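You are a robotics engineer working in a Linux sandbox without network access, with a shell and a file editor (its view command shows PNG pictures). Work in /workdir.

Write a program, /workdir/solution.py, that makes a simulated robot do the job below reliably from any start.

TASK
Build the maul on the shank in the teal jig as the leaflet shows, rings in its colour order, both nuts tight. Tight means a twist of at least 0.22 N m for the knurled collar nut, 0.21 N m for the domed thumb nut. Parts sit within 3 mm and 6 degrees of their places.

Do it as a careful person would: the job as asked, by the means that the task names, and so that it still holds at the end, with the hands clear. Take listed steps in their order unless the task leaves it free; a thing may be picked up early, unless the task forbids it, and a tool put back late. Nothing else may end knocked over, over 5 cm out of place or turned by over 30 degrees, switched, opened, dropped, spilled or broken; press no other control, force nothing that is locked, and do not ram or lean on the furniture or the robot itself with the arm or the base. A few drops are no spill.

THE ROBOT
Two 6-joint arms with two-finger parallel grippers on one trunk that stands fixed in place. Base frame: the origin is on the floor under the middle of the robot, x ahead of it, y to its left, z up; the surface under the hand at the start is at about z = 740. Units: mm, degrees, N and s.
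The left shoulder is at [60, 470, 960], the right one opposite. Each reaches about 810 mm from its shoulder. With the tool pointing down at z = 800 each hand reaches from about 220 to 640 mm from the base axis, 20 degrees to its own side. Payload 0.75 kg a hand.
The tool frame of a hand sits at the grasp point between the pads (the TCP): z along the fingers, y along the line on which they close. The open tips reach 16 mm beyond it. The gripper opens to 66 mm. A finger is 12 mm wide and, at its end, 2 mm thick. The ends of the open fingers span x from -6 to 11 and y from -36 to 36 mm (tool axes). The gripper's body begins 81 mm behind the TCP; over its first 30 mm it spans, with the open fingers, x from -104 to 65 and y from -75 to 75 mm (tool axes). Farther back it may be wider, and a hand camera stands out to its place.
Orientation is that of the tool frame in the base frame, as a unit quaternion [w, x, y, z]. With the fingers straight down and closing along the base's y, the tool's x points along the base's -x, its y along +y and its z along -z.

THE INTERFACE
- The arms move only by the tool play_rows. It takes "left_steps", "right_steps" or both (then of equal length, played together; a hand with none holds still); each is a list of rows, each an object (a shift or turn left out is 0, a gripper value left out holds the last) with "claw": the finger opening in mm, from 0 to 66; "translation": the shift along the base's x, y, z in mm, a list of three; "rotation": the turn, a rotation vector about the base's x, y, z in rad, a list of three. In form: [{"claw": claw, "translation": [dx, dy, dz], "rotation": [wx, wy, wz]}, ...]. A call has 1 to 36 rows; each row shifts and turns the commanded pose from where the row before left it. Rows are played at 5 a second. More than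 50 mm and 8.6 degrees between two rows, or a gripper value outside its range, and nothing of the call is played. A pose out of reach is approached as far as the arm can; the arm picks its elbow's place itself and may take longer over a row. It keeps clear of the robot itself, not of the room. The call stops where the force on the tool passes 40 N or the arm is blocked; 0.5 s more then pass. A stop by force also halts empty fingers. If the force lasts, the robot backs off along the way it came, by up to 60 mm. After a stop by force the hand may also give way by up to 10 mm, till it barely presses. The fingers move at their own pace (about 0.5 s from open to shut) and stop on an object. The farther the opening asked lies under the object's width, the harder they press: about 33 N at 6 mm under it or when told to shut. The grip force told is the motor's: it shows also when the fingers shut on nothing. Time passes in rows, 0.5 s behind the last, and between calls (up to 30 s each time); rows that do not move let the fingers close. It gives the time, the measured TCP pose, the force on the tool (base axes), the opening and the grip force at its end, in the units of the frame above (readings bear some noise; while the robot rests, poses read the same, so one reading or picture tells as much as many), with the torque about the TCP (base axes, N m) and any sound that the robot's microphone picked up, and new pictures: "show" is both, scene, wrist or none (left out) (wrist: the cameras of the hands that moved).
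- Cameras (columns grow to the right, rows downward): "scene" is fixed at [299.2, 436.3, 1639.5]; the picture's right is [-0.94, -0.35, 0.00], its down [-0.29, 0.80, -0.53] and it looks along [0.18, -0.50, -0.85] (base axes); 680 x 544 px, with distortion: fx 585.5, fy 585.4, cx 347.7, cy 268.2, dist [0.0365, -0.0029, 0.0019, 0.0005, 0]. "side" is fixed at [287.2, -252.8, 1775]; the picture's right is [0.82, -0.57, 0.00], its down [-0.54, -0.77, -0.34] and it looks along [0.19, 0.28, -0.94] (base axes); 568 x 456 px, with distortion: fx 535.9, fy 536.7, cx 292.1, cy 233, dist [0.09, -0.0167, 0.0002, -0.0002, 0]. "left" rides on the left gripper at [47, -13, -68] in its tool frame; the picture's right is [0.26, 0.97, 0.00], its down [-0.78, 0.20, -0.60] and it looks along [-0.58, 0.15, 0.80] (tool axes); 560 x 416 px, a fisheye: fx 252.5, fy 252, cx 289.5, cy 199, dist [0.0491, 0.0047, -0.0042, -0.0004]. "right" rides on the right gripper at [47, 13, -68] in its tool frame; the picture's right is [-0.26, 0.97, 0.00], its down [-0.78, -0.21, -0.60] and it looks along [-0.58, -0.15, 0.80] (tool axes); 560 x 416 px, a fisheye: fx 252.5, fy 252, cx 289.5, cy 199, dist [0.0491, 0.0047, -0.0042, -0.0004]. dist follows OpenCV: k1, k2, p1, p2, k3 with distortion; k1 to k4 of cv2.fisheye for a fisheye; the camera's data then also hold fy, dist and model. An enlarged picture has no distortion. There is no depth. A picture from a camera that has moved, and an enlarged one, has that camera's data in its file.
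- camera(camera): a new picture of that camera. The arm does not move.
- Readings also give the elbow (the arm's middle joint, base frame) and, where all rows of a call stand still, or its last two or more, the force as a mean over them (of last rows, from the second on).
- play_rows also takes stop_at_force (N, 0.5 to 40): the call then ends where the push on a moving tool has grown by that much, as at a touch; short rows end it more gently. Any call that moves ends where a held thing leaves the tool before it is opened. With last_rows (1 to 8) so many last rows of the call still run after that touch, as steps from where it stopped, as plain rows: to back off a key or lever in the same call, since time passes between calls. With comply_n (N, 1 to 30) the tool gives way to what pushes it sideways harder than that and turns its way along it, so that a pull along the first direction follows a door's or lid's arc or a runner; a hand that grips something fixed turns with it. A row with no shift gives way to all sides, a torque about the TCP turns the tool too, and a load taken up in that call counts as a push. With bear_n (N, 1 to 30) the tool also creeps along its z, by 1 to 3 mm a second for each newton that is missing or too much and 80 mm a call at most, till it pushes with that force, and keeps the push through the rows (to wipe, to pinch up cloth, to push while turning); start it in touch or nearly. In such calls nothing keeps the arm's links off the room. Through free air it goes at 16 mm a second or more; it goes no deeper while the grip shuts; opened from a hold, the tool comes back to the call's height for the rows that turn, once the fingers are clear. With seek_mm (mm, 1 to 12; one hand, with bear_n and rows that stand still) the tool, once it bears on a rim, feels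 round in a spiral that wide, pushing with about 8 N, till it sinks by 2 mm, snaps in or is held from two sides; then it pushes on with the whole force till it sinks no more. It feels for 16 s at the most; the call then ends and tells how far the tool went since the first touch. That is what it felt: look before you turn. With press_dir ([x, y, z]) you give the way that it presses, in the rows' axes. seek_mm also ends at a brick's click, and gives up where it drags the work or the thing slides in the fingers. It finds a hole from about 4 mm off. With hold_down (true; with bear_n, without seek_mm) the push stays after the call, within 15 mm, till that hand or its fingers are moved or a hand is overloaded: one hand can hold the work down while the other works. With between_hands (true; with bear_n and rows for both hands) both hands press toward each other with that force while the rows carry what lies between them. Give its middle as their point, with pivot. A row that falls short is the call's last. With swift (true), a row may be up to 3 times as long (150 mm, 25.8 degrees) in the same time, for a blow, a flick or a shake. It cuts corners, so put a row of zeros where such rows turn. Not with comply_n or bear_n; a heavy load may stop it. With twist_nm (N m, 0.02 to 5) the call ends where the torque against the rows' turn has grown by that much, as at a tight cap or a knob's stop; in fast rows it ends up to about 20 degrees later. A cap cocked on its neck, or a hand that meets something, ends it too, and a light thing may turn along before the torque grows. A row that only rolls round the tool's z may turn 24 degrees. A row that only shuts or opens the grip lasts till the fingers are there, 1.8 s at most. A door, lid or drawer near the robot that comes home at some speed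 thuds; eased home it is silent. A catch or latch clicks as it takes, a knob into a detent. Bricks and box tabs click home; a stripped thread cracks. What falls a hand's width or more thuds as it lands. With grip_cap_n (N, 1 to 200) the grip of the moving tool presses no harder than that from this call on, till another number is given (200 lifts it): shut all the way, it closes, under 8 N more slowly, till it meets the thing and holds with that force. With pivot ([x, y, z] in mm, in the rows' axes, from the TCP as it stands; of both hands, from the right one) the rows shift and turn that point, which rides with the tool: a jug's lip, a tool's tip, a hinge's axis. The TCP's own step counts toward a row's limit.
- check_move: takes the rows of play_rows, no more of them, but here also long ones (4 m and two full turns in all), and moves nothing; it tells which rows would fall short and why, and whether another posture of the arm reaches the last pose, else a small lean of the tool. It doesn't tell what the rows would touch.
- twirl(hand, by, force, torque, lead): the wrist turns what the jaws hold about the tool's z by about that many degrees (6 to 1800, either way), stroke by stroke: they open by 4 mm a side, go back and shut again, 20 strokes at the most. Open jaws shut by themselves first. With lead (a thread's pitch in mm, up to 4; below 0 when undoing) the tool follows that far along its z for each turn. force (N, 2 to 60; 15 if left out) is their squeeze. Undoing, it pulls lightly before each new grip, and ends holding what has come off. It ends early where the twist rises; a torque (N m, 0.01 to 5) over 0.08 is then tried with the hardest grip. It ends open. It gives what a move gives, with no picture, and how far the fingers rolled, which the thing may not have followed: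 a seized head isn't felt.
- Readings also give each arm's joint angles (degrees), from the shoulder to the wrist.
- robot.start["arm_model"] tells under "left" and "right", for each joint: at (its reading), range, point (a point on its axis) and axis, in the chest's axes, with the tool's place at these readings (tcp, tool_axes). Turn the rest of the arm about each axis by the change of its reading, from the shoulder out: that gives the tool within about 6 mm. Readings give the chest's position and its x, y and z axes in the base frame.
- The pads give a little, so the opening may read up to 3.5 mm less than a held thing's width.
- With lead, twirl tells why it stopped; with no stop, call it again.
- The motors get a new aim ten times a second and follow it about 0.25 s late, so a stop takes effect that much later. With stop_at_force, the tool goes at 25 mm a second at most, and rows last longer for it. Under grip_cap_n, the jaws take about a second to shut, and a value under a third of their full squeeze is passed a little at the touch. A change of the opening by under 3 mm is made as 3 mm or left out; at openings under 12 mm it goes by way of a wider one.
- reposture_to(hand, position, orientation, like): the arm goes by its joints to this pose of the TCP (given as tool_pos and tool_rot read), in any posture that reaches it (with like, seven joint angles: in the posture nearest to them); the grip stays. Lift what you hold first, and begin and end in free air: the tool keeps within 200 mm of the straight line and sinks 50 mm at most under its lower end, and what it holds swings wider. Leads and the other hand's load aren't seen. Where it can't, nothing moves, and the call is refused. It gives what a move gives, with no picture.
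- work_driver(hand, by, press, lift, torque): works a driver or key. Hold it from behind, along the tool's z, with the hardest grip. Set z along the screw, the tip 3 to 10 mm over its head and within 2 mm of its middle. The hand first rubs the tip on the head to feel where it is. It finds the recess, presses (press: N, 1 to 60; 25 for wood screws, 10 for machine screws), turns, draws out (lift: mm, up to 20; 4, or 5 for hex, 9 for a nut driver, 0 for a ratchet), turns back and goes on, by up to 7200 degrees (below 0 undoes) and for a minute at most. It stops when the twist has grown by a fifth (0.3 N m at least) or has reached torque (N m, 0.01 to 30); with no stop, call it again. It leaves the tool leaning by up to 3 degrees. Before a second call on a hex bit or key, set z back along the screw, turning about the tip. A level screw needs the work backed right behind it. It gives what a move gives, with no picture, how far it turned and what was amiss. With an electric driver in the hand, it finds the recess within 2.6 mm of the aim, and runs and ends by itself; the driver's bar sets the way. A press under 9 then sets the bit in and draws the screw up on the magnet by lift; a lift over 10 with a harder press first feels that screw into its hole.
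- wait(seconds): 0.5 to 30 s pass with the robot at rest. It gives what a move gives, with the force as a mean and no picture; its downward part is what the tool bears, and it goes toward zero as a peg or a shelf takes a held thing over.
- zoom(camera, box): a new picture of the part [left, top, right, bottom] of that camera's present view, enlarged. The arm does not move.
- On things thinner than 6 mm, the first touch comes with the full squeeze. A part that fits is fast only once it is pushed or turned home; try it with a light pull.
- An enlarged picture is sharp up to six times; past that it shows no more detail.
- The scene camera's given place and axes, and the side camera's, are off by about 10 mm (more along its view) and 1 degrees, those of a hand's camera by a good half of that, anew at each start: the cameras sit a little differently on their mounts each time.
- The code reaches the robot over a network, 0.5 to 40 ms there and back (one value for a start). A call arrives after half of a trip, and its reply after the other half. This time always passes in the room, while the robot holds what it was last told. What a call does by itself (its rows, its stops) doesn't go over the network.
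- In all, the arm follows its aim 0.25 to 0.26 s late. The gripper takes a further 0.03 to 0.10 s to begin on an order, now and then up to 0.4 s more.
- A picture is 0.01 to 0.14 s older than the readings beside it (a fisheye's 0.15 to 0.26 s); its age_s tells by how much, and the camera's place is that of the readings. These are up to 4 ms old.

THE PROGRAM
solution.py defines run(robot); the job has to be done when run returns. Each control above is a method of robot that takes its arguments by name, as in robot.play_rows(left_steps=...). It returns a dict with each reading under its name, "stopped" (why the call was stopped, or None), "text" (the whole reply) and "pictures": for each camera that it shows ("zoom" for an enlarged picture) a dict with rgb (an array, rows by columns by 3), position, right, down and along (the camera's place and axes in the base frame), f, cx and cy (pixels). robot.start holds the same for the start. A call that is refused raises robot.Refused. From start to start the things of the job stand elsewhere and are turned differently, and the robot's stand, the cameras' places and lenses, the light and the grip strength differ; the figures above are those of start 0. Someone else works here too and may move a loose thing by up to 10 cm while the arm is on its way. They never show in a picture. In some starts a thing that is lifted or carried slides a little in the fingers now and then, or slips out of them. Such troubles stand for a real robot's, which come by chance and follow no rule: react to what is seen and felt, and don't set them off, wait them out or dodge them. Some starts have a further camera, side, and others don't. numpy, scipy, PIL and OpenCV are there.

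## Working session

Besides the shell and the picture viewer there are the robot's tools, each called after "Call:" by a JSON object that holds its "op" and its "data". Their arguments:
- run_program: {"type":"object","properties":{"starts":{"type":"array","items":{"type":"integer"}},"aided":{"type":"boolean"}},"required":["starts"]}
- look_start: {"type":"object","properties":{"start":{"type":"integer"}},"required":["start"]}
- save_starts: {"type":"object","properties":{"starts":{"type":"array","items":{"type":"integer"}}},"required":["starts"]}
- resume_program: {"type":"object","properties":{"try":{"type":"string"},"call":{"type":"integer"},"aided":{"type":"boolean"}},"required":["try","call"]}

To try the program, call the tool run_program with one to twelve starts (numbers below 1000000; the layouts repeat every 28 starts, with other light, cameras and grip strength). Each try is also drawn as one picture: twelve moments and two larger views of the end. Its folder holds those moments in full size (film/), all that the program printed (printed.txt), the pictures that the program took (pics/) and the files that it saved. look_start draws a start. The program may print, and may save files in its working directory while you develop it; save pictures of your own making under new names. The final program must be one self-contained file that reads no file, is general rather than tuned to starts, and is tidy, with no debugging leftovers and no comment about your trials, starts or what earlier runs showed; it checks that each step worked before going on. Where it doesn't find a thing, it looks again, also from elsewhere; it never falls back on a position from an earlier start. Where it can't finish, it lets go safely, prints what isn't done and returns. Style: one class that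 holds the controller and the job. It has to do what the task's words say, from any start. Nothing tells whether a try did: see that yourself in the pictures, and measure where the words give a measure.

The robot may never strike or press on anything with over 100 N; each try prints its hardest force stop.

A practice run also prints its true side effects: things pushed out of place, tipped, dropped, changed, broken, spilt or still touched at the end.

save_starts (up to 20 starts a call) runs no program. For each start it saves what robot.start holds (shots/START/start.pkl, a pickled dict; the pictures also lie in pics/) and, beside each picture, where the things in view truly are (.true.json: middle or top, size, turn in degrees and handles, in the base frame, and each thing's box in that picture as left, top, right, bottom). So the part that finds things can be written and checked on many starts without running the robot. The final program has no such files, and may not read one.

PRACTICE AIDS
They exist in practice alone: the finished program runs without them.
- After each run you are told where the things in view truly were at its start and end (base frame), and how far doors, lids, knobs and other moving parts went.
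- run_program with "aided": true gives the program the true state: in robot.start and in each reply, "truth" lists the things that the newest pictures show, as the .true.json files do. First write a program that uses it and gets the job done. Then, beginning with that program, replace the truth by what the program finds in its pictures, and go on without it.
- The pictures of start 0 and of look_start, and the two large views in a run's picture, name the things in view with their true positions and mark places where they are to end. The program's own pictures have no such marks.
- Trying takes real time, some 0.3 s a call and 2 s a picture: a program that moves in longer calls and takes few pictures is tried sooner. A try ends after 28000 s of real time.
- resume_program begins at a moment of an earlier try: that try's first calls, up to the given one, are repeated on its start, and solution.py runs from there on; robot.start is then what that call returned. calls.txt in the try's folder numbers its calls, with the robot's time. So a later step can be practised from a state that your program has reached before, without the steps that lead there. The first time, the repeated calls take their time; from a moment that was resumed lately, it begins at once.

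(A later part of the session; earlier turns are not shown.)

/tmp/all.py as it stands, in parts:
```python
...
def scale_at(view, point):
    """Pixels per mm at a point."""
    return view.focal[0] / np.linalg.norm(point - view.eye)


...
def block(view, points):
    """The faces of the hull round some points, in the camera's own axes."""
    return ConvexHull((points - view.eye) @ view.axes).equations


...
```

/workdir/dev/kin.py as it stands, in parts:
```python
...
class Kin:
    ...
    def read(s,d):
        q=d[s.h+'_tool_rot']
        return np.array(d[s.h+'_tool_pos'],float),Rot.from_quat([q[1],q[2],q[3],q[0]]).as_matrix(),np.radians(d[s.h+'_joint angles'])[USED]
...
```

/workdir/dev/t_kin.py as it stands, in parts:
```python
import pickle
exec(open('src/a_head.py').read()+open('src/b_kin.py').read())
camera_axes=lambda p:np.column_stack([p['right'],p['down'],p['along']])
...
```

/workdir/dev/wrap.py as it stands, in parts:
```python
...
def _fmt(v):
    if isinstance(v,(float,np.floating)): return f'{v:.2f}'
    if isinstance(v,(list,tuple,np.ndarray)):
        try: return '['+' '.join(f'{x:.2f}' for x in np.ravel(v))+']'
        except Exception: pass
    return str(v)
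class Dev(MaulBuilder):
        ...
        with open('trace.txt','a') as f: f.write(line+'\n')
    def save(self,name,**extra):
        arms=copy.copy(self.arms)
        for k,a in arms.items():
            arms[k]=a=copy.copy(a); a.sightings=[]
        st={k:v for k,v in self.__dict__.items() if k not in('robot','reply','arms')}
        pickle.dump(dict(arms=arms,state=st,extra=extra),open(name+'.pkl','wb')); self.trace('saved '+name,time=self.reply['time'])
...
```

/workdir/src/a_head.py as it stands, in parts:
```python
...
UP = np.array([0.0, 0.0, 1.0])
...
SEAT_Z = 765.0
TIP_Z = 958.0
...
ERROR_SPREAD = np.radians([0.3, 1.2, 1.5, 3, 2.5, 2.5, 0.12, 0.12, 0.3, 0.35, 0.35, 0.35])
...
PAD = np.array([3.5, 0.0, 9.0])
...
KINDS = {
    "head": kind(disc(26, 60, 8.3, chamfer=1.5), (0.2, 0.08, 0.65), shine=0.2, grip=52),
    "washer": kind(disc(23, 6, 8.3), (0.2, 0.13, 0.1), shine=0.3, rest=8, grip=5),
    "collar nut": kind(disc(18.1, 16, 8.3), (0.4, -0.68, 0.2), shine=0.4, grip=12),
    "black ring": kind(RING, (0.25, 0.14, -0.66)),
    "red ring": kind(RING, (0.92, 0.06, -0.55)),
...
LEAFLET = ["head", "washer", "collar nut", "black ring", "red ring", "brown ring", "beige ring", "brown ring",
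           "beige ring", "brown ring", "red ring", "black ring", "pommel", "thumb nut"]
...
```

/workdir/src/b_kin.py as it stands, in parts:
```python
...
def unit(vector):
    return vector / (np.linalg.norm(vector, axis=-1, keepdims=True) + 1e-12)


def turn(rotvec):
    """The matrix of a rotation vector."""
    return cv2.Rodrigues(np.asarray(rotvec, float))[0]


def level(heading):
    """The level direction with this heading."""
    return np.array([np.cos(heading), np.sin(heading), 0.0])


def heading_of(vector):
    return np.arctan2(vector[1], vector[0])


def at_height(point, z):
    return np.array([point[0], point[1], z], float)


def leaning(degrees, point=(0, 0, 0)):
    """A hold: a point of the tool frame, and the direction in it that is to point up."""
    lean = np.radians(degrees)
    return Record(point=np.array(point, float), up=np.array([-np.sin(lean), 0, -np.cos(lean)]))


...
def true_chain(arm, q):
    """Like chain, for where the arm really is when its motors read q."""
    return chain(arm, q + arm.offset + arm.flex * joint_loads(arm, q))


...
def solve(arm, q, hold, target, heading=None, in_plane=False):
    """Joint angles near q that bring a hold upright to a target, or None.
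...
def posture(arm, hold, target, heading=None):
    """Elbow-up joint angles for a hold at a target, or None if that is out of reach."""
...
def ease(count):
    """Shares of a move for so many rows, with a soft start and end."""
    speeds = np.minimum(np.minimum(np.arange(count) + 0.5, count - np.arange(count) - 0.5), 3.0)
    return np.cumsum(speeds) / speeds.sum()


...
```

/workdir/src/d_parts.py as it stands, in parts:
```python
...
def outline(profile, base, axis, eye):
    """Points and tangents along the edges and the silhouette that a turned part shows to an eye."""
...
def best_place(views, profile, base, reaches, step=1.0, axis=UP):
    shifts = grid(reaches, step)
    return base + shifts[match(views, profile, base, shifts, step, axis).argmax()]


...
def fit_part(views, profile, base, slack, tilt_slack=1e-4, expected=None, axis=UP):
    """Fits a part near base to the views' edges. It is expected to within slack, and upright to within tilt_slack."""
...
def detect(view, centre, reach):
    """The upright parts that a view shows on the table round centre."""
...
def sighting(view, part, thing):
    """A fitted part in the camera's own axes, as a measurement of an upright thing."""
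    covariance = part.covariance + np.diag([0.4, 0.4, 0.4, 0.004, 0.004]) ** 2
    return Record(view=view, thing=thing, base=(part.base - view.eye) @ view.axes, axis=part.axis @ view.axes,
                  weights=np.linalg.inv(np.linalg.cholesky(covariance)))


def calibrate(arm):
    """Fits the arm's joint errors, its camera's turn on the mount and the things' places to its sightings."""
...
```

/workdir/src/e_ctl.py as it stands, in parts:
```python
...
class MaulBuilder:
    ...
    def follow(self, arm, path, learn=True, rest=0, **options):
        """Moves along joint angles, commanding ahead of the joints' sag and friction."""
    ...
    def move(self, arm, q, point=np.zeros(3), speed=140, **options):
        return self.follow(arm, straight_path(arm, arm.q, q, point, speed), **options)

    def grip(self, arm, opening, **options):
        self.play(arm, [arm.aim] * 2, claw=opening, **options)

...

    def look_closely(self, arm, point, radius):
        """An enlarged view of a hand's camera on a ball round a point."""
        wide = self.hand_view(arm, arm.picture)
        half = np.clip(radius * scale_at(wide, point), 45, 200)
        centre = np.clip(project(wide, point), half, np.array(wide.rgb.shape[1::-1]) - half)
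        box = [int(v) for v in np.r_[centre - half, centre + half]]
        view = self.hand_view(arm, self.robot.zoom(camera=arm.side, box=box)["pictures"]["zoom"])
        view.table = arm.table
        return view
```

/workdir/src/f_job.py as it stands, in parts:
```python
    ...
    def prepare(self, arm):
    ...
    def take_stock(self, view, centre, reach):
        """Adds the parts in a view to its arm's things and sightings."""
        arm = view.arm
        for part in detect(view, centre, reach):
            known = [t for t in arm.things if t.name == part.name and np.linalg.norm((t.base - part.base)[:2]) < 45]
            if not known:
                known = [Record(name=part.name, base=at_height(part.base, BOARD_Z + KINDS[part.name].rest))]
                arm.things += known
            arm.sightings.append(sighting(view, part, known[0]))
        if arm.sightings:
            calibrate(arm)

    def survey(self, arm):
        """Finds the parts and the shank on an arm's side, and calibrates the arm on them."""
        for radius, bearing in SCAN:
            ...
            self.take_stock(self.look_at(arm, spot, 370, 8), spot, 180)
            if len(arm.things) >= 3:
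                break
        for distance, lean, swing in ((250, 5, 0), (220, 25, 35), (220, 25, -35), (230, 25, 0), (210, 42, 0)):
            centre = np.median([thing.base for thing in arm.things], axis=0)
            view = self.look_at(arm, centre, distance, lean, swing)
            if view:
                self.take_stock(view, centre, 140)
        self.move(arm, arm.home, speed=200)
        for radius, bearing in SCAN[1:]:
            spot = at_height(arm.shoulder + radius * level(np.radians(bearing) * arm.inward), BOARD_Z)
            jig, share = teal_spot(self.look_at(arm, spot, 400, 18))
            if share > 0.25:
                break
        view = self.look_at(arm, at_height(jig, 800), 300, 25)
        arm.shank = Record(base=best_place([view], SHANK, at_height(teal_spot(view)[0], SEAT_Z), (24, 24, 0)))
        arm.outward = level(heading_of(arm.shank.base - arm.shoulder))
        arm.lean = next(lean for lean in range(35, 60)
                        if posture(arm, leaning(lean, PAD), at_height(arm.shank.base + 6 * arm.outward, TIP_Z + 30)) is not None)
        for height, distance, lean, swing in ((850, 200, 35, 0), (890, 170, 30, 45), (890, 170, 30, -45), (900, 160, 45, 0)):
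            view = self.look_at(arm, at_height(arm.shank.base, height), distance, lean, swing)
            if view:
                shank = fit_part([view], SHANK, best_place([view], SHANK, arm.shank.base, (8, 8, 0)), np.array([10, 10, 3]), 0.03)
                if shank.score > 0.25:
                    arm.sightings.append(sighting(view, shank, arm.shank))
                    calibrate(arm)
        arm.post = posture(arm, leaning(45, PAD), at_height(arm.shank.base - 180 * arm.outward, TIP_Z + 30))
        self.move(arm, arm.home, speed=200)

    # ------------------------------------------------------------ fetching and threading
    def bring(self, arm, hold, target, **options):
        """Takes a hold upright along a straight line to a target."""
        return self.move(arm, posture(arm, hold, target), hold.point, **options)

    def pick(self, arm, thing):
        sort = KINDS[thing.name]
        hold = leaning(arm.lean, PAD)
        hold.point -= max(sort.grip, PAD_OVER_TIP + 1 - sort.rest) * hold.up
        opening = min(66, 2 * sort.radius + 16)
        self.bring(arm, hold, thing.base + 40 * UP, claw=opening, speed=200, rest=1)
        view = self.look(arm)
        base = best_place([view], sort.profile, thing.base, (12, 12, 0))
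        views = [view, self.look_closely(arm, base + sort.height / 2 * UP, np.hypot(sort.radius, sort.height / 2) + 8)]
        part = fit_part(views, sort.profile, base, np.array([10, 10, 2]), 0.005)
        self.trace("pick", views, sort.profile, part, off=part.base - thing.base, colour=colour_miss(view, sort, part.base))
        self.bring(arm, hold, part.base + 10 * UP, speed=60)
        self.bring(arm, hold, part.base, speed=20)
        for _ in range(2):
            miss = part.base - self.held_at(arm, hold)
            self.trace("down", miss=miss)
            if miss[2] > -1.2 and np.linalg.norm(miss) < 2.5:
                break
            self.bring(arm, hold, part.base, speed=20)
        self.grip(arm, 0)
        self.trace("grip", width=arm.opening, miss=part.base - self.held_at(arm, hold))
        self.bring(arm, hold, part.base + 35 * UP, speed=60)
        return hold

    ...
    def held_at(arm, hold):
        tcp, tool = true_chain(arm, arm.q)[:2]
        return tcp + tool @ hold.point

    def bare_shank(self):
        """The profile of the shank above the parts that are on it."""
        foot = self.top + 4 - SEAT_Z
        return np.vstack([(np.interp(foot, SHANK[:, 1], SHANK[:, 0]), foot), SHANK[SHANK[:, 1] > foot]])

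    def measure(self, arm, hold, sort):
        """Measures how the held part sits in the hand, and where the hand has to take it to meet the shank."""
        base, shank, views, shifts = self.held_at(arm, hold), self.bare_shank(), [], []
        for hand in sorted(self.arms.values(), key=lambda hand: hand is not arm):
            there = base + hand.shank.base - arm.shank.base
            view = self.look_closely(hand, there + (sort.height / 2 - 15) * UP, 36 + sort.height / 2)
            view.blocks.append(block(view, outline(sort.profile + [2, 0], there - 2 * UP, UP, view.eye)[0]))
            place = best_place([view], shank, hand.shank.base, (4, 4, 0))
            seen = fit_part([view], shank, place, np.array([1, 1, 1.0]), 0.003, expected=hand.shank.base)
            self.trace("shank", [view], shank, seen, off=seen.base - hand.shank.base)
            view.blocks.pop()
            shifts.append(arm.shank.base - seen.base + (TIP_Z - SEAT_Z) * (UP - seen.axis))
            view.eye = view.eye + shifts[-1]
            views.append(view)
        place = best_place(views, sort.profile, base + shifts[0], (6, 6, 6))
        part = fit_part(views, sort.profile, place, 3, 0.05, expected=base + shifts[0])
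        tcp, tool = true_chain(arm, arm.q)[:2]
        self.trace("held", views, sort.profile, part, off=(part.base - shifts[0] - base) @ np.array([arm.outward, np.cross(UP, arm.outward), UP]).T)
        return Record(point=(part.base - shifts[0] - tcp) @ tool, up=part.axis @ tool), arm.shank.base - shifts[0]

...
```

```bash
cd /workdir && python3 - <<'E'
s=open('src/d_parts.py').read()
s=s.replace('''    covariance = part.covariance + np.diag([0.4, 0.4, 0.4, 0.004, 0.004]) ** 2
''','''    range_error = np.r_[(part.base - view.eye) * 0.025 / scale_at(view, part.base), 0, 0]
    covariance = part.covariance + np.diag([0.5, 0.5, 0.5, 0.004, 0.004]) ** 2 + np.outer(range_error, range_error)
''')
open('src/d_parts.py','w').write(s)
s=open('src/b_kin.py').read()
s+='''

def swing_path(arm, hold, target, first, last):
    """Joint angles, row by row, that swing a hold about the vertical at a target; None if out of reach."""
    outward = heading_of(target - arm.shoulder)
    path = [posture(arm, hold, target, outward + np.radians(first))]
    for share in ease(int(abs(last - first) / 7.5) + 4):
        if path[-1] is None:
            return None
        path.append(solve(arm, path[-1], hold, target, outward + np.radians(first + share * (last - first))))
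    return None if path[-1] is None else path[1:]
'''
open('src/b_kin.py','w').write(s)

s=open('src/f_job.py').read()
s=s.replace('''        for part in detect(view, centre, reach):
''','''        parts = detect(view, centre, reach)
        for part in parts:
''').replace('''            arm.sightings.append(sighting(view, part, known[0]))
''','''            arm.sightings.append(sighting(view, part, known[0]))
            if part is max(parts, key=lambda p: p.merit + p.share + (unit(p.base - view.eye) @ view.axes)[2]):
                close = self.look_closely(arm, part.base, KINDS[part.name])
                sharp = fit_part([close], KINDS[part.name].profile, part.base, 10, 0.06)
                arm.sightings += [sighting(close, sharp, known[0])] if sharp.score > 0.5 else []
''')
s=s.replace('''        arm.outward = level(heading_of(arm.shank.base - arm.shoulder))
        arm.lean = next(lean for lean in range(35, 60)
                        if posture(arm, leaning(lean, PAD), at_height(arm.shank.base + 6 * arm.outward, TIP_Z + 30)) is not None)
''','')
s=s.replace('''        arm.post = posture(arm, leaning(45, PAD), at_height(arm.shank.base - 180 * arm.outward, TIP_Z + 30))
        self.move(arm, arm.home, speed=200)
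''','''        self.move(arm, arm.home, speed=200)

    def join_surveys(self):
        """Corrects the arms' waists so that both see the shank in one place, and pools what they found."""
        arms = list(self.arms.values())
        for _ in range(3):
            sweeps = [np.cross(arm.axes[0], arm.shank.base - arm.points[0])[:2] for arm in arms]
            angles = np.linalg.solve(np.column_stack([sweeps[0], -sweeps[1]]), (arms[1].shank.base - arms[0].shank.base)[:2])
            for arm, angle in zip(arms, angles):
                arm.offset[0] += angle
                for thing in arm.things + [arm.shank]:
                    thing.base = arm.points[0] + turn(angle * arm.axes[0]) @ (thing.base - arm.points[0])
        self.shank = arms[0].shank.base
        self.things = [thing for arm in arms for thing in arm.things if sum(s.thing is thing for s in arm.sightings) > 1]
        for arm in arms:
            arm.outward = level(heading_of(self.shank - arm.shoulder))
            beyond = at_height(self.shank + 6 * arm.outward, TIP_Z + 30)
            arm.lean = next(lean for lean in range(35, 60) if posture(arm, leaning(lean, PAD), beyond) is not None)
            arm.post = posture(arm, leaning(45, PAD), beyond - 186 * arm.outward)
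''')
s=s.replace("self.look_closely(arm, base + sort.height / 2 * UP, np.hypot(sort.radius, sort.height / 2) + 8)","self.look_closely(arm, base, sort)")
s=s.replace("self.grip(arm, 0)\n","self.grip(arm, 0, grip_cap_n=200)\n")
a=s.index('    def measure')
s=s[:a]+'''    def gap_seen_by(self, hand, base, sort):
        """The held part near base and the shank's tip as one hand's camera sees them; None if it doesn't."""
        view = self.look_closely(hand, base, sort, below=40)
        rough = best_place([view], sort.profile, base, (6, 6, 6), step=1.5)
        part = fit_part([view], sort.profile, rough, 2, 0.04, expected=base)
        self.trace("held", [view], sort.profile, part, off=part.base - base)
        view.blocks.append(block(view, outline(sort.profile + [1, 0], part.base - UP, part.axis, view.eye)[0]))
        rough = best_place([view], self.bare_shank(), self.shank, (5, 5, 4))
        shank = fit_part([view], self.bare_shank(), rough, 2, 0.008, expected=self.shank)
        part.tip = shank.base + (TIP_Z - SEAT_Z) * shank.axis
        self.trace("shank", [view], self.bare_shank(), shank, off=part.tip - at_height(self.shank, TIP_Z))
        part.ray = unit(part.tip - view.eye)
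        return part

    def measure(self, arm, hold, sort):
        """How the part sits in the hand, and where the hand has to take it to meet the shank's tip."""
        own = self.gap_seen_by(arm, self.held_at(arm, hold), sort)
        other = self.gap_seen_by(self.other(arm), own.base, sort)
        sideways = [unit(np.cross(UP, seen.ray)) for seen in (own, other)]
        tip = other.tip + own.base - other.base
        tip = np.linalg.solve(sideways + [UP], [sideways[0] @ own.tip, sideways[1] @ tip, (tip[2] + TIP_Z) / 2])
        self.trace("tip", off=tip - at_height(self.shank, TIP_Z))
        tcp, tool = true_chain(arm, arm.q)[:2]
        return Record(point=(own.base - tcp) @ tool, up=own.axis @ tool), tip

    def other(self, arm):
        return next(hand for hand in self.arms.values() if hand is not arm)

    def thread(self, arm, hold, sort, seat):
        self.bring(arm, hold, at_height(self.shank - 80 * arm.outward, TIP_Z + 16), speed=200)
        self.bring(arm, hold, at_height(self.shank, TIP_Z + 14), speed=100, rest=1)
        hold, tip = self.measure(arm, hold, sort)
        for height in (8, 5, 4, 3):
            self.bring(arm, hold, tip + height * UP, speed=20)
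            miss = tip + height * UP - self.held_at(arm, hold)
            self.trace("over", miss=miss)
            if height < 6 and np.linalg.norm(miss[:2]) < 0.7:
                break
        depth = 0
        while depth < TIP_Z - seat:
            depth = min(depth + (12 if depth < 20 else 30), TIP_Z - seat)
            self.bring(arm, hold, tip - depth * UP, speed=20 if depth < 20 else 50, learn=False)
            miss = tip - depth * UP - self.held_at(arm, hold)
            self.trace("in", depth=depth, miss=miss, force=self.reply[arm.side + "_contact_force"])
            if miss[2] < -9:
                raise RuntimeError("blocked")
        return hold, tip - depth * UP

    def let_go(self, arm, hold, sort):
        self.grip(arm, min(66, 2 * sort.radius + 16))
        self.bring(arm, hold, self.held_at(arm, hold) - 50 * arm.outward + 15 * UP, speed=80, rest=1)
        seat = at_height(self.shank, self.top)
        view = self.look_closely(arm, seat, sort)
        part = fit_part([view], sort.profile, best_place([view], sort.profile, seat, (3, 3, 15)), np.array([1, 1, 5]), 0.02)
        self.trace("seat", [view], sort.profile, part, off=part.base - seat)

    # ------------------------------------------------------------ screwing

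    def screw(self, arm, hold, centre, sort, strokes, pitch):
        self.move(self.other(arm), self.other(arm).home, speed=200)
        swing = next(s for s in (60, 50, 40, 30) if swing_path(arm, hold, centre + 10 * UP, s, -s))
        self.follow(arm, swing_path(arm, hold, centre, 0, -swing), learn=False)
        hold = leaning(arm.lean, PAD)
        hold.point -= (sort.grip + 1) * hold.up
        centre = centre + 3 * UP
        for stroke in range(strokes):
            self.trace("stroke", n=stroke, swing=swing, miss=centre - self.held_at(arm, hold), **self.nut_state(arm))
            self.grip(arm, 2 * sort.radius + 12)
            self.follow(arm, swing_path(arm, hold, centre, -swing, swing), learn=False)
            if stroke % 4 == 0:
                view = self.look_closely(arm, centre, sort)
                nut = fit_part([view], sort.profile, best_place([view], sort.profile, centre, (5, 5, 8)), 3, 0.03)
                self.trace("nut", [view], sort.profile, nut, off=nut.base - centre, z=nut.base[2])
                centre[2] = nut.base[2]
            self.grip(arm, 0, grip_cap_n=20)
            centre[2] = max(centre[2] - pitch * swing / 180, self.top)
            self.follow(arm, swing_path(arm, hold, centre, swing, -swing), learn=False)
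        self.grip(arm, 2 * sort.radius + 12)
        self.follow(arm, swing_path(arm, hold, centre, -swing, 0), learn=False)
        return hold

    def trace(self, *args, **values):
        pass
'''
open('src/f_job.py','w').write(s)
s=open('src/e_ctl.py').read()
s=s.replace('''    def look_closely(self, arm, point, radius):
        """An enlarged view of a hand's camera on a ball round a point."""
''','''    def look_closely(self, arm, base, sort, below=0):
        """An enlarged view of a hand's camera on a part, and on so many mm below it."""
        point, radius = base + (sort.height - below) / 2 * UP, np.hypot(sort.radius, (sort.height + below) / 2) + 10
''')
open('src/e_ctl.py','w').write(s)
s=open('dev/wrap.py').read()
s=s.replace('''    def save(self''','''    def nut_state(self,a):
        r=self.reply; t=[t['centre']+[t['yaw']] for t in r.get('truth',[]) if 'nut' in t['name'] and t['centre'][2]>self.top]
        return dict(w=a.opening,ff=r[a.side+'_finger_force'],F=r[a.side+'_contact_force'],T=r[a.side+'_torque'],lagq=np.degrees(a.q-a.aim)[3:],truth=t)
    def note(self,reply):
        MaulBuilder.note(self,reply)
        odd=[l for l in reply.get('text','').split('\\n') if not l.startswith(('time','left_','right_','chest','left joints','right joints'))]
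        if (odd or reply.get('stopped')) and reply['time']>0: self.trace('ODD',text=' | '.join(odd)[:400])
    def save(self''')
open('dev/wrap.py','w').write(s)
E
cat > dev/e6.py <<'E'
def run(robot):
    b=Dev(robot)
    for a in b.arms.values(): b.prepare(a)
    for a in b.arms.values():
        b.survey(a); b.trace('survey',errors=np.degrees(a.errors*ERROR_SPREAD),shank=a.shank.base,things=' '.join(t.name[:3] for t in a.things),res=np.percentile(calibrate(a),[50,90,100]))
    b.join_surveys(); b.trace('joined',shank=b.shank,things=' '.join(t.name[:3]+_fmt(t.base[:2]) for t in b.things))
    for i,name in enumerate(LEAFLET):
        b.save(f's{i}')
        thing=[t for t in b.things if t.name==name][0]; b.things=[t for t in b.things if t is not thing]
        arm=min(b.arms.values(),key=lambda a:np.linalg.norm(a.shoulder-thing.base))
        for a in b.arms.values():
            if np.abs(a.q-a.post).max()>0.05: b.move(a,a.post,speed=200)
        sort=KINDS[name]; b.trace('== '+name)
        hold=b.pick(arm,thing)
        hold,centre=b.thread(arm,hold,sort,b.top+{'collar nut':10,'thumb nut':6,'washer':5}.get(name,2))
        if 'nut' in name: hold=b.screw(arm,hold,centre,sort,*((21,2) if 'col' in name else (28,1.5)))
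        b.let_go(arm,hold,sort); b.top+=sort.height
        b.move(arm,arm.post,speed=200)
E
dev/mk e6
```

```text
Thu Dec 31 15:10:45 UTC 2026
```

Call:
{"op": "run_program", "data": {"starts": [3,4,5,6], "aided": true}}

```text
start 3: the program crashed; ended at 484 s after 227 calls; force stops 0; side effects: none; picture: runs/015_start3/film.png
truly, at the start (base frame, mm): maul head middle [594.0, -329.0, 776.0], turned 70.0 degrees; steel head washer middle [551.0, -449.0, 757.0], turned 70.0 degrees; black leather ring middle [517.0, 133.0, 751.0], turned 90.0 degrees; red leather ring middle [452.0, 263.0, 751.0], turned 90.0 degrees; brown leather ring middle [584.0, 197.0, 751.0], turned 90.0 degrees; beige leather ring middle [451.0, 68.0, 751.0], turned 90.0 degrees; brown leather ring middle [518.0, 263.0, 751.0], turned 90.0 degrees; beige leather ring middle [583.0, 132.0, 751.0], turned 90.0 degrees; brown leather ring middle [451.0, 133.0, 751.0], turned 90.0 degrees; red leather ring middle [517.0, 68.0, 751.0], turned 90.0 degrees; black leather ring middle [584.0, 262.0, 751.0], turned 90.0 degrees; pommel ring middle [479.0, -352.0, 750.0], turned 70.0 degrees; knurled collar nut middle [503.0, -284.0, 754.0], turned 70.0 degrees; domed thumb nut middle [456.0, -418.0, 756.0], turned 70.0 degrees; maul shank middle [515.0, -80.0, 856.0], turned -90.0 degrees; blue leather ring middle [452.0, 198.0, 751.0], turned 90.0 degrees
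truly, at the end (base frame, mm): maul head middle [519.0, -69.0, 795.0], turned 85.0 degrees; steel head washer middle [520.0, -69.0, 828.0], turned 102.0 degrees; black leather ring middle [517.0, 133.0, 751.0], turned 90.0 degrees; red leather ring middle [452.0, 263.0, 751.0], turned 90.0 degrees; brown leather ring middle [584.0, 197.0, 751.0], turned 90.0 degrees; beige leather ring middle [451.0, 68.0, 751.0], turned 90.0 degrees; brown leather ring middle [518.0, 263.0, 751.0], turned 90.0 degrees; beige leather ring middle [583.0, 132.0, 751.0], turned 90.0 degrees; brown leather ring middle [451.0, 133.0, 751.0], turned 90.0 degrees; red leather ring middle [517.0, 68.0, 751.0], turned 90.0 degrees; black leather ring middle [584.0, 262.0, 751.0], turned 90.0 degrees; pommel ring middle [479.0, -352.0, 750.0], turned 70.0 degrees; knurled collar nut middle [520.0, -69.0, 839.0], turned 69.0 degrees; domed thumb nut middle [456.0, -418.0, 756.0], turned 70.0 degrees; maul shank middle [521.0, -69.0, 856.0], turned -98.0 degrees; maul jig middle [518.0, -70.0, 752.0], turned -98.0 degrees
Traceback (most recent call last):
  File "solution.py", line 924, in run
    if 'nut' in name: hold=b.screw(arm,hold,centre,sort,*((21,2) if 'col' in name else (28,1.5)))
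                           ~~~~~~~^^^^^^^^^^^^^^^^^^^^^^^^^^^^^^^^^^^^^^^^^^^^^^^^^^^^^^^^^^^^^^^
  File "solution.py", line 855, in screw
    self.follow(arm, swing_path(arm, hold, centre, -swing, swing), learn=False)
    ~~~~~~~~~~~^^^^^^^^^^^^^^^^^^^^^^^^^^^^^^^^^^^^^^^^^^^^^^^^^^^^^^^^^^^^^^^^
  File "solution.py", line 623, in follow
    played = self.play(arm, aims + aims[-1:] * rest, **options)
  File "solution.py", line 608, in play
    self.note(self.robot.play_rows(**{arm.side + "_steps": rows}, **options))
              ~~~~~~~~~~~~~~~~~~~~^^^^^^^^^^^^^^^^^^^^^^^^^^^^^^^^^^^^^^^^^^
Refused: row 1 steps farther than a row can; nothing moved

start 4: the program crashed; ended at 469 s after 223 calls; force stops 0; side effects: none; picture: runs/015_start4/film.png
truly, at the start (base frame, mm): maul head middle [554.0, -240.0, 776.0], turned 107.0 degrees; steel head washer middle [591.0, -363.0, 757.0], turned 107.0 degrees; black leather ring middle [524.0, 135.0, 751.0], turned 85.0 degrees; red leather ring middle [470.0, 270.0, 751.0], turned 85.0 degrees; brown leather ring middle [595.0, 193.0, 751.0], turned 85.0 degrees; beige leather ring middle [452.0, 76.0, 751.0], turned 85.0 degrees; brown leather ring middle [536.0, 264.0, 751.0], turned 85.0 degrees; beige leather ring middle [589.0, 129.0, 751.0], turned 85.0 degrees; brown leather ring middle [458.0, 141.0, 751.0], turned 85.0 degrees; red leather ring middle [518.0, 70.0, 751.0], turned 85.0 degrees; black leather ring middle [601.0, 258.0, 751.0], turned 85.0 degrees; pommel ring middle [476.0, -326.0, 750.0], turned 107.0 degrees; knurled collar nut middle [455.0, -257.0, 754.0], turned 107.0 degrees; domed thumb nut middle [496.0, -393.0, 756.0], turned 107.0 degrees; blue leather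 ring middle [464.0, 206.0, 751.0], turned 85.0 degrees; maul shank middle [515.0, -80.0, 856.0], turned -90.0 degrees
truly, at the end (base frame, mm): maul head middle [515.0, -80.0, 795.0], turned 123.0 degrees; steel head washer middle [515.0, -80.0, 828.0], turned 135.0 degrees; black leather ring middle [524.0, 135.0, 751.0], turned 85.0 degrees; red leather ring middle [470.0, 270.0, 751.0], turned 85.0 degrees; brown leather ring middle [595.0, 193.0, 751.0], turned 85.0 degrees; beige leather ring middle [452.0, 76.0, 751.0], turned 85.0 degrees; brown leather ring middle [536.0, 264.0, 751.0], turned 85.0 degrees; beige leather ring middle [589.0, 129.0, 751.0], turned 85.0 degrees; brown leather ring middle [458.0, 141.0, 751.0], turned 85.0 degrees; red leather ring middle [518.0, 70.0, 751.0], turned 85.0 degrees; black leather ring middle [601.0, 258.0, 751.0], turned 85.0 degrees; pommel ring middle [476.0, -326.0, 750.0], turned 107.0 degrees; knurled collar nut middle [515.0, -80.0, 839.0], turned 109.0 degrees; domed thumb nut middle [496.0, -393.0, 756.0], turned 107.0 degrees; maul shank middle [515.0, -80.0, 856.0], turned -89.0 degrees; maul jig middle [515.0, -80.0, 752.0], turned -90.0 degrees
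Traceback (most recent call last):
  File "solution.py", line 924, in run
    if 'nut' in name: hold=b.screw(arm,hold,centre,sort,*((21,2) if 'col' in name else (28,1.5)))
                           ~~~~~~~^^^^^^^^^^^^^^^^^^^^^^^^^^^^^^^^^^^^^^^^^^^^^^^^^^^^^^^^^^^^^^^
  File "solution.py", line 855, in screw
    self.follow(arm, swing_path(arm, hold, centre, -swing, swing), learn=False)
    ~~~~~~~~~~~^^^^^^^^^^^^^^^^^^^^^^^^^^^^^^^^^^^^^^^^^^^^^^^^^^^^^^^^^^^^^^^^
  File "solution.py", line 623, in follow
    played = self.play(arm, aims + aims[-1:] * rest, **options)
  File "solution.py", line 608, in play
    self.note(self.robot.play_rows(**{arm.side + "_steps": rows}, **options))
              ~~~~~~~~~~~~~~~~~~~~^^^^^^^^^^^^^^^^^^^^^^^^^^^^^^^^^^^^^^^^^^
Refused: row 1 steps farther than a row can; nothing moved

start 5: the program crashed; ended at 854 s after 451 calls; force stops 0; side effects: maul pommel is still touched; picture: runs/015_start5/film.png
truly, at the start (base frame, mm): maul head middle [579.0, -272.0, 776.0], turned 81.0 degrees; steel head washer middle [560.0, -398.0, 757.0], turned 81.0 degrees; black leather ring middle [561.0, 135.0, 751.0], turned 96.0 degrees; red leather ring middle [482.0, 257.0, 751.0], turned 96.0 degrees; brown leather ring middle [620.0, 206.0, 751.0], turned 96.0 degrees; beige leather ring middle [502.0, 63.0, 751.0], turned 96.0 degrees; brown leather ring middle [547.0, 264.0, 751.0], turned 96.0 degrees; beige leather ring middle [627.0, 142.0, 751.0], turned 96.0 degrees; brown leather ring middle [495.0, 128.0, 751.0], turned 96.0 degrees; red leather ring middle [568.0, 70.0, 751.0], turned 96.0 degrees; black leather ring middle [613.0, 271.0, 751.0], turned 96.0 degrees; pommel ring middle [471.0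, -316.0, 750.0], turned 81.0 degrees; knurled collar nut middle [482.0, -245.0, 754.0], turned 81.0 degrees; domed thumb nut middle [461.0, -385.0, 756.0], turned 81.0 degrees; maul shank middle [515.0, -80.0, 856.0], turned -90.0 degrees; maul jig middle [515.0, -80.0, 752.0], turned -90.0 degrees
truly, at the end (base frame, mm): maul head middle [516.0, -80.0, 795.0], turned 100.0 degrees; steel head washer middle [516.0, -79.0, 828.0], turned 111.0 degrees; black leather ring middle [517.0, -78.0, 932.0], turned 79.0 degrees; red leather ring middle [516.0, -79.0, 862.0], turned 72.0 degrees; brown leather ring middle [517.0, -79.0, 912.0], turned 69.0 degrees; beige leather ring middle [516.0, -79.0, 882.0], turned 87.0 degrees; brown leather ring middle [516.0, -79.0, 872.0], turned 69.0 degrees; beige leather ring middle [517.0, -79.0, 902.0], turned 83.0 degrees; brown leather ring middle [517.0, -79.0, 892.0], turned 84.0 degrees; red leather ring middle [517.0, -78.0, 922.0], turned 82.0 degrees; black leather ring middle [516.0, -79.0, 852.0], turned 64.0 degrees; pommel ring middle [519.0, -80.0, 963.0], turned 102.0 degrees; knurled collar nut middle [516.0, -79.0, 839.0], turned 79.0 degrees; domed thumb nut middle [461.0, -385.0, 756.0], turned 81.0 degrees; maul shank middle [516.0, -79.0, 856.0], turned -90.0 degrees; maul jig middle [515.0, -80.0, 752.0], turned -90.0 degrees
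Traceback (most recent call last):
  File "solution.py", line 923, in run
    hold,centre=b.thread(arm,hold,sort,b.top+{'collar nut':10,'thumb nut':6,'washer':5}.get(name,2))
                ~~~~~~~~^^^^^^^^^^^^^^^^^^^^^^^^^^^^^^^^^^^^^^^^^^^^^^^^^^^^^^^^^^^^^^^^^^^^^^^^^^^^
  File "solution.py", line 832, in thread
    raise RuntimeError("blocked")
RuntimeError: blocked

start 6: the program crashed; ended at 495 s after 223 calls; force stops 0; side effects: maul shank is still touched; picture: runs/015_start6/film.png
truly, at the start (base frame, mm): maul head middle [594.0, -289.0, 776.0], turned 59.0 degrees; steel head washer middle [529.0, -399.0, 757.0], turned 59.0 degrees; black leather ring middle [526.0, 130.0, 751.0], turned 75.0 degrees; red leather ring middle [497.0, 273.0, 751.0], turned 75.0 degrees; brown leather ring middle [607.0, 175.0, 751.0], turned 75.0 degrees; beige leather ring middle [445.0, 85.0, 751.0], turned 75.0 degrees; brown leather ring middle [560.0, 255.0, 751.0], turned 75.0 degrees; beige leather ring middle [590.0, 113.0, 751.0], turned 75.0 degrees; brown leather ring middle [462.0, 147.0, 751.0], turned 75.0 degrees; red leather ring middle [509.0, 67.0, 751.0], turned 75.0 degrees; black leather ring middle [624.0, 238.0, 751.0], turned 75.0 degrees; pommel ring middle [477.0, -290.0, 750.0], turned 59.0 degrees; knurled collar nut middle [514.0, -228.0, 754.0], turned 59.0 degrees; domed thumb nut middle [442.0, -350.0, 756.0], turned 59.0 degrees; maul shank middle [515.0, -80.0, 856.0], turned -90.0 degrees; blue leather ring middle [480.0, 210.0, 751.0], turned 75.0 degrees
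truly, at the end (base frame, mm): maul head middle [508.0, -88.0, 795.0], turned 33.0 degrees; steel head washer middle [508.0, -87.0, 828.0], turned 10.0 degrees; black leather ring middle [526.0, 130.0, 751.0], turned 75.0 degrees; red leather ring middle [497.0, 273.0, 751.0], turned 75.0 degrees; brown leather ring middle [607.0, 175.0, 751.0], turned 75.0 degrees; beige leather ring middle [445.0, 85.0, 751.0], turned 75.0 degrees; brown leather ring middle [560.0, 255.0, 751.0], turned 75.0 degrees; beige leather ring middle [590.0, 113.0, 751.0], turned 75.0 degrees; brown leather ring middle [462.0, 147.0, 751.0], turned 75.0 degrees; red leather ring middle [509.0, 67.0, 751.0], turned 75.0 degrees; black leather ring middle [624.0, 238.0, 751.0], turned 75.0 degrees; pommel ring middle [477.0, -288.0, 750.0], turned 59.0 degrees; knurled collar nut middle [509.0, -87.0, 839.0], turned 57.0 degrees; domed thumb nut middle [442.0, -349.0, 756.0], turned 59.0 degrees; maul shank middle [509.0, -87.0, 856.0], turned -100.0 degrees; maul jig middle [507.0, -88.0, 752.0], turned -100.0 degrees
Traceback (most recent call last):
  File "solution.py", line 924, in run
    if 'nut' in name: hold=b.screw(arm,hold,centre,sort,*((21,2) if 'col' in name else (28,1.5)))
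                           ~~~~~~~^^^^^^^^^^^^^^^^^^^^^^^^^^^^^^^^^^^^^^^^^^^^^^^^^^^^^^^^^^^^^^^
  File "solution.py", line 855, in screw
    self.follow(arm, swing_path(arm, hold, centre, -swing, swing), learn=False)
    ~~~~~~~~~~~^^^^^^^^^^^^^^^^^^^^^^^^^^^^^^^^^^^^^^^^^^^^^^^^^^^^^^^^^^^^^^^^
  File "solution.py", line 623, in follow
    played = self.play(arm, aims + aims[-1:] * rest, **options)
  File "solution.py", line 608, in play
    self.note(self.robot.play_rows(**{arm.side + "_steps": rows}, **options))
              ~~~~~~~~~~~~~~~~~~~~^^^^^^^^^^^^^^^^^^^^^^^^^^^^^^^^^^^^^^^^^^
Refused: row 1 steps farther than a row can; nothing moved
```

```bash
cd /workdir; for s in 3 4 5 6; do echo START $s; grep 'stroke n=\(0\|1\|1[6-9]\|2.\) \|ODD\| nut off' runs/015_start$s/trace.txt | sed 's/swing=60 //; s/\.00//g; s/share=[0-9.]* //' | cut -c1-330; done
```

```text
START 3
254 stroke n=0 miss=[-1.65 0.82 2.66] w=34.50 ff=20.80 F=[-7.80 -10.20 1.70] T=[-0.04 -0.04 0.09] lagq=[-0.01 -0.30 -0.76] truth=[516 -80 851 28]
259 nut off=[-0.08 0.21 -1.49] z=842.41 score=0.59 tilt=[0.20 -0.06] #20
265 stroke n=1 miss=[-1.13 1.03 -2.63] w=34.50 ff=21.60 F=[-5.90 -8.80 0.50] T=[-0.05 -0.06 0.09] lagq=[0.12 -0.27 -1.09] truth=[517 -81 850 -93]
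305 nut off=[-0.76 0.02 -0.45] z=839.30 score=0.57 tilt=[0.20 -0.08] #21
351 nut off=[-0.49 -0.18 0.84] z=837.47 score=0.58 tilt=[0.37 0.13] #22
397 nut off=[-0.72 -0.39 -0.45] z=834.35 score=0.59 tilt=[0.35 0.05] #23
437 stroke n=16 miss=[-0.93 1.67 -4.58] w=34.50 ff=22.30 F=[-8.60 -8.80 3.20] T=[-0.07 -0.02 0.09] lagq=[0.14 -0.10 -1.87] truth=[519 -82 841 -92]
443 nut off=[-0.19 -0.22 0.63] z=832.31 score=0.56 tilt=[-0.01 -0.08] #24
449 stroke n=17 miss=[-0.79 0.28 -4.31] w=34.20 ff=22.20 F=[-8.60 -8.40 1.50] T=[-0.08 -0.03 0.14] lagq=[0.12 0.05 -1.68] truth=[520 -81 840 147]
460 stroke n=18 miss=[-6.81 3.34 -5.36] w=33.90 ff=20.90 F=[-4.10 -6.50 0.50] T=[0.18 -0.08 0.18] lagq=[-0.21 -0.56 -1.35] truth=[514 -80 839 79]
472 stroke n=19 miss=[-5.77 2.21 -13.40] w=9.30 ff=21.90 F=[-7.50 -7.50 7.70] T=[-0.12 0.06 0.07] lagq=[-0.55 -0.16 -1.94] truth=[518 -81 839 80]
482 ODD text=stopped in row 15 (right hand): the held thing left the tool; the commanded pose is now the measured one
482 stroke n=20 miss=[15.99 -12.53 3.45] w=0 ff=17.20 F=[3.50 5.40 0.50] T=[-0.07 0 0] lagq=[0 0.11 0] truth=[526 -66 841 69]
START 4
252 stroke n=0 miss=[-0.74 -0.77 1.28] w=34.50 ff=21.70 F=[-5.90 -7.30 2.80] T=[-0.01 -0.04 0.14] lagq=[-0.13 -0.28 -0.46] truth=[515 -80 851 57]
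257 nut off=[-0.52 0.31 -0.30] z=844.70 score=0.59 tilt=[0.02 -0.21] #20
263 stroke n=1 miss=[-0.48 -0.34 -0.56] w=34.50 ff=21.70 F=[-5.60 -7.80 0.70] T=[-0.03 -0.10 0.14] lagq=[-0.04 -0.54 -0.79] truth=[517 -81 850 -63]
303 nut off=[-0.59 0.80 -0.17] z=841.87 score=0.57 tilt=[0.03 -0.13] #21
348 nut off=[-0.82 1.12 -0.46] z=838.74 score=0.57 tilt=[0.06 -0.22] #22
393 nut off=[0.21 0.43 0.98] z=837.05 score=0.58 tilt=[0.06 -0.06] #23
433 stroke n=16 miss=[3.62 -1.59 0.21] w=34.50 ff=21.70 F=[-2.60 -3.50 0.80] T=[0.32 -0.30 0.17] lagq=[-0.28 -1.20 1.16] truth=[514 -81 840 -64]
439 nut off=[-0.69 0.78 -0.96] z=833.42 score=0.55 tilt=[0.05 -0.15] #24
445 stroke n=17 miss=[3.55 -1.61 -1.17] w=34.50 ff=22.40 F=[-2.80 -4 0.20] T=[0.27 -0.26 0.15] lagq=[-0.47 -1.46 0.90] truth=[514 -81 840 176]
456 stroke n=18 miss=[9.68 -4.83 0.64] w=34 ff=21.20 F=[-5.40 -6 1.50] T=[0 -0.07 0.12] lagq=[-0.39 -1.11 0.54] truth=[515 -80 839 106]
467 ODD text=stopped in row 18 (right hand): the held thing left the tool; the commanded pose is now the measured one
467 stroke n=19 miss=[18.88 -13.54 1.87] w=0 ff=17.50 F=[0.40 2.80 0.30] T=[-0.12 0.06 -0.05] lagq=[0 -0.08 0] truth=[520 -80 840 108]
START 5
251 stroke n=0 miss=[-0.86 -1.01 1.06] w=34.80 ff=33.10 F=[-8 -8.90 2.70] T=[-0.04 0.04 0.13] lagq=[0.14 -0.25 -1.12] truth=[516 -80 851 33]
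257 nut off=[0.36 0.89 -0.23] z=844.42 score=0.60 tilt=[0.02 -0.12] #20
264 stroke n=1 miss=[-0.19 -1.57 -1.65] w=35.20 ff=19.40 F=[-6.50 -8 1.10] T=[0.14 0.05 0.10] lagq=[0.04 -0.09 -0.51] truth=[515 -80 850 -87]
306 nut off=[0.21 0.61 -0.67] z=841.09 score=0.59 tilt=[0.04 -0.05] #21
357 nut off=[0.28 0.92 0.56] z=838.98 score=0.59 tilt=[-0.10 -0.13] #22
408 nut off=[0.37 0.54 -0.47] z=835.85 score=0.60 tilt=[-0 -0.09] #23
452 stroke n=16 miss=[-2 -1.05 -5.47] w=34.40 ff=19.60 F=[-5.90 -9.60 2] T=[0.11 -0.16 0.16] lagq=[0.72 0.64 -1.62] truth=[515 -80 840 -94]
458 nut off=[0.29 0.75 0.42] z=833.60 score=0.59 tilt=[-0.11 -0.10] #24
464 stroke n=17 miss=[-1.64 -0.96 -5.03] w=34.40 ff=19.50 F=[-6.30 -7.90 1.40] T=[-0.01 -0.01 0.10] lagq=[0.36 -0.08 -1.41] truth=[515 -80 839 146]
477 ODD text=stopped in row 19 (right hand): the held thing left the tool; the commanded pose is now the measured one
477 stroke n=18 miss=[-8.59 1.61 -12.66] w=7.40 ff=18 F=[-0.20 -1.40 -1.30] T=[0.13 -0.02 0.07] lagq=[0 0.20 0] truth=[514 -80 839 89]
489 stroke n=19 miss=[-0.51 -1.20 1.13] w=34.40 ff=18.30 F=[-3.70 -5.90 0.20] T=[0.23 -0.17 0.27] lagq=[0.07 -0.14 -0.85] truth=[515 -80 839 86]
502 stroke n=20 miss=[3.17 -2.70 1.51] w=34.40 ff=16.70 F=[-9 -9.40 1] T=[0.17 -0.07 0.29] lagq=[0.21 -0.26 -0.88] truth=[515 -80 839 86]
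508 nut off=[0.46 0.54 1.58] z=832.58 score=0.57 tilt=[-0.05 -0.11] #25
START 6
255 stroke n=0 miss=[-2.55 1.06 3.14] w=35.10 ff=32.70 F=[-6 -9.10 1.90] T=[0 -0.16 0.17] lagq=[0.04 -0.23 -0.95] truth=[517 -80 851 12]
260 nut off=[0.03 -0.78 -2.11] z=842.12 score=0.62 tilt=[0.08 0.39] #20
267 stroke n=1 miss=[-1.51 1.22 -1.25] w=35.50 ff=19.10 F=[-7.10 -8.70 2.80] T=[0.05 0 0.19] lagq=[-0.25 -0.36 -0.67] truth=[515 -80 850 -108]
308 nut off=[0.41 -1.42 0.46] z=839.92 score=0.61 tilt=[0.06 0.48] #21
355 nut off=[0.16 -0.98 0.12] z=837.37 score=0.60 tilt=[0.10 0.40] #22
403 nut off=[0.79 -2.33 -0.17] z=834.54 score=0.63 tilt=[0.14 0.40] #23
445 stroke n=16 miss=[-2.89 1.68 4.88] w=34.40 ff=19.50 F=[-4.40 -8.20 -0.90] T=[0.06 -0.13 0.16] lagq=[-0.24 -0.20 -0.11] truth=[515 -80 840 -95]
450 nut off=[0.67 -1.85 0.08] z=831.95 score=0.61 tilt=[0.10 0.43] #24
457 stroke n=17 miss=[-4.65 2.47 4.12] w=34.40 ff=18.70 F=[-3.60 -7.30 0.60] T=[0.13 -0.11 0.16] lagq=[-0.39 -0.43 -0.14] truth=[514 -79 840 148]
469 stroke n=18 miss=[-12.30 7.14 2.59] w=31.40 ff=18.50 F=[-1.40 -7.10 -0.40] T=[0.09 -0.47 0.33] lagq=[-0.90 -0.60 -0.43] truth=[513 -81 839 68]
481 ODD text=stopped in row 20 (right hand): the held thing left the tool; the commanded pose is now the measured one
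481 stroke n=19 miss=[-20.73 13.32 -6.30] w=4.10 ff=18.60 F=[0.50 1.80 1.80] T=[-0.12 -0.06 -0.10] lagq=[0 0.19 0] truth=[514 -85 840 62]
493 ODD text=stopped in row 16 (right hand): the held thing left the tool; the commanded pose is now the measured one
493 stroke n=20 miss=[-14.81 8.76 -8.09] w=4.40 ff=18.90 F=[1.10 1.10 -0.80] T=[-0.15 -0.13 -0.12] lagq=[0 0.21 0] truth=[509 -87 839 57]
```

```bash
cd /workdir; python3 - <<'E'
import re,numpy as np
np.set_printoptions(precision=1, suppress=True, linewidth=200)
for s in (3,4,5,6):
    L=[l for l in open(f'runs/015_start{s}/trace.txt') if ' stroke' in l][:18]
    g=lambda k:np.array([[float(x) for x in re.search(k+r'=\[(.*?)\]',l).group(1).split()] for l in L])
    print(s); print(g('miss').T); print(g('lagq').T[2])
E
grep -A400 '== black' runs/015_start5/trace.txt | grep -v 'saved\|depth=[5-9]\|depth=1..' | sed 's/\.00//g; s/share=[0-9.]* //; s/force.*//' | awk '/==/{n++} n<=2||n>=9'
```

```text
3
[[-1.6 -1.1 -1.1 -0.8 -0.3 -0.7 -1.4 -0.3 -1.2 -0.2 -2.6 -1.1 -1.4 -1.9 -1.8 -1.2 -0.9 -0.8]
 [ 0.8  1.   1.   0.7  0.8  1.1  1.4  1.5  1.4  1.2  1.8  1.9  1.4  1.9  2.2  1.7  1.7  0.3]
 [ 2.7 -2.6 -1.4 -2.2 -2.1 -2.8 -3.8 -2.2 -3.  -3.6 -4.9 -4.7 -4.7 -5.2 -6.  -5.3 -4.6 -4.3]]
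[-0.8 -1.1 -0.7 -1.2 -1.  -1.2 -1.6 -1.3 -1.5 -1.4 -2.2 -1.5 -1.4 -1.5 -1.9 -1.5 -1.9 -1.7]
4
[[-0.7 -0.5  0.2  0.4  0.8  1.1  1.2  1.4  1.1  0.7  1.3  1.9  1.9  3.   3.1  3.   3.6  3.5]
 [-0.8 -0.3 -0.5 -0.7 -0.7 -0.8 -1.1 -1.7 -1.5 -1.2 -1.7 -1.4 -1.4 -1.8 -1.2 -1.4 -1.6 -1.6]
 [ 1.3 -0.6 -0.2 -0.9 -0.6 -0.2  0.4 -0.9 -0.1 -0.6 -0.1 -0.3 -0.8  0.6 -0.4  0.   0.2 -1.2]]
[-0.5 -0.8 -0.5 -0.6 -0.7 -0.  -0.8 -0.3 -0.2 -0.1 -0.1  0.4  0.3  1.   1.   0.6  1.2  0.9]
5
[[-0.9 -0.2  0.5  0.4 -0.4 -0.   0.2 -0.1 -0.5 -0.3 -0.4 -0.5 -0.8 -1.6 -1.2 -0.7 -2.  -1.6]
 [-1.  -1.6 -1.8 -1.9 -1.8 -1.4 -1.5 -1.4 -1.9 -1.6 -1.6 -1.3 -1.3 -0.7 -1.7 -1.3 -1.1 -1. ]
 [ 1.1 -1.6 -1.3 -1.5 -1.7 -2.2 -1.9 -2.  -2.2 -2.4 -2.6 -3.3 -3.  -4.6 -4.9 -4.8 -5.5 -5. ]]
[-1.1 -0.5 -0.7 -0.5 -0.8 -0.8 -0.7 -1.3 -1.2 -1.2 -1.4 -1.2 -1.5 -1.4 -1.6 -1.3 -1.6 -1.4]
6
[[-2.5 -1.5 -0.4 -1.1 -1.7 -0.8 -2.  -1.7 -2.  -2.1 -2.2 -1.9 -2.8 -3.9 -3.1 -3.  -2.9 -4.7]
 [ 1.1  1.2  1.   1.4  1.6  1.3  1.5  1.7  1.6  1.5  1.6  1.1  1.4  1.4  1.7  1.4  1.7  2.5]
 [ 3.1 -1.2  2.6  1.6  2.   3.1  2.5  2.6  3.1  3.   3.6  4.1  4.   3.1  4.1  5.6  4.9  4.1]]
[-0.9 -0.7 -0.5 -0.6 -0.4 -0.1 -0.5  0.  -0.6 -0.5 -0.3 -0.6 -0.2 -0.5 -0.2 -0.6 -0.1 -0.1]
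528 == black ring 
531 pick off=[0.50 -1.63 1.13] colour=1.84 score=0.68 tilt=[-0.01 0.20] #27 #28
535 down miss=[0.78 0.22 -0.01]
536 grip width=32.80 miss=[0.32 1.06 -0.25]
544 held off=[0.73 -0.04 -0.41] score=0.53 tilt=[1.49 -0.21] #29
544 shank off=[-0.91 0.60 0.48] score=0.48 tilt=[-0.07 0.09] #30
544 held off=[-1.33 -0.41 1.04] score=0.83 tilt=[-0.11 -0.13] #31
544 shank off=[-0.20 0.85 1.12] score=0.56 tilt=[0.08 -0.05] #32
544 tip off=[-0.38 0.08 0.04]
546 over miss=[1.03 -1.65 1.46]
547 over miss=[0.12 0.10 0.14]
551 in depth=24 miss=[0.02 -1.41 0.71] 
560 seat off=[0.68 1.80 -0.29] score=0.49 tilt=[-0.16 0.15] #33
563 == red ring 
566 pick off=[-0.54 0.74 -0.15] colour=1.77 score=0.70 tilt=[0.10 0.08] #34 #35
570 down miss=[-1.02 0.22 -0.48]
571 grip width=32.80 miss=[-1.61 1.29 -0.53]
579 held off=[-0.91 1.36 -0.64] score=0.66 tilt=[0.36 -0.35] #36
579 shank off=[-0.98 0.59 0.60] score=0.44 tilt=[0 0.16] #37
579 held off=[-0.78 -1.10 0.31] score=0.81 tilt=[0.05 -0.60] #38
579 shank off=[-0.66 0.63 0.73] score=0.58 tilt=[-0.01 -0.04] #39
579 tip off=[-1.15 0.75 0.21]
581 over miss=[0.49 -0.57 8.74]
582 over miss=[0.22 -0.48 1.95]
586 in depth=24 miss=[0.25 -0.57 0.17] 
595 seat off=[0.01 1.50 0.03] score=0.56 tilt=[-0.01 0.04] #40
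798 == black ring 
801 pick off=[-1.63 -0.04 0.45] colour=1.04 score=0.72 tilt=[0.07 0.14] #83 #84
805 down miss=[0.37 -0.01 0.12]
807 grip width=32.20 miss=[0.04 -0.03 0.09]
814 held off=[0.21 -0.07 -0.09] score=0.62 tilt=[0.04 0.04] #85
814 shank off=[-0.82 0.38 0.53] score=0.40 tilt=[-0.09 0.07] #86
814 held off=[-0.55 -1.28 0.47] score=0.81 tilt=[-0.35 -0.12] #87
814 shank off=[-0.14 0.96 0.87] score=0.39 tilt=[0.04 0.02] #88
814 tip off=[-1.33 0.88 0.20]
817 over miss=[0.11 -1.07 7.50]
818 over miss=[1.53 0.31 -4.66]
819 over miss=[0.37 -0.88 -1.35]
820 over miss=[0.39 -0.89 -0.24]
823 in depth=24 miss=[1.79 -2.38 6.63] 
824 in depth=29 miss=[-1.33 0.10 -0.14] 
828 seat off=[-0.50 1.60 0.34] score=0.49 tilt=[-0.10 0.12] #89
830 == pommel 
834 pick off=[-0.06 -0.40 0.06] colour=0.73 score=0.72 tilt=[-0.13 -0.09] #90 #91
837 down miss=[-1.30 -1.20 -0.37]
839 grip width=34.80 miss=[-3.13 -1.27 -0.78]
846 held off=[-1.26 -1 0.39] score=0.64 tilt=[-0.30 0.13] #92
846 shank off=[-1.89 -1.86 -2.34] score=0.35 tilt=[-0.17 -0.23] #93
846 held off=[2.24 2.25 -1.09] score=0.37 tilt=[-0.38 0.85] #94
846 shank off=[1.78 0.95 0.36] score=0.38 tilt=[0.14 0.12] #95
846 tip off=[-0.64 -1.11 0.72]
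848 over miss=[-2.18 0.92 1.67]
849 over miss=[-0.10 3.13 3.98]
851 over miss=[-2.06 2.21 0.36]
852 over miss=[-2.94 -0.19 -3.71]
```

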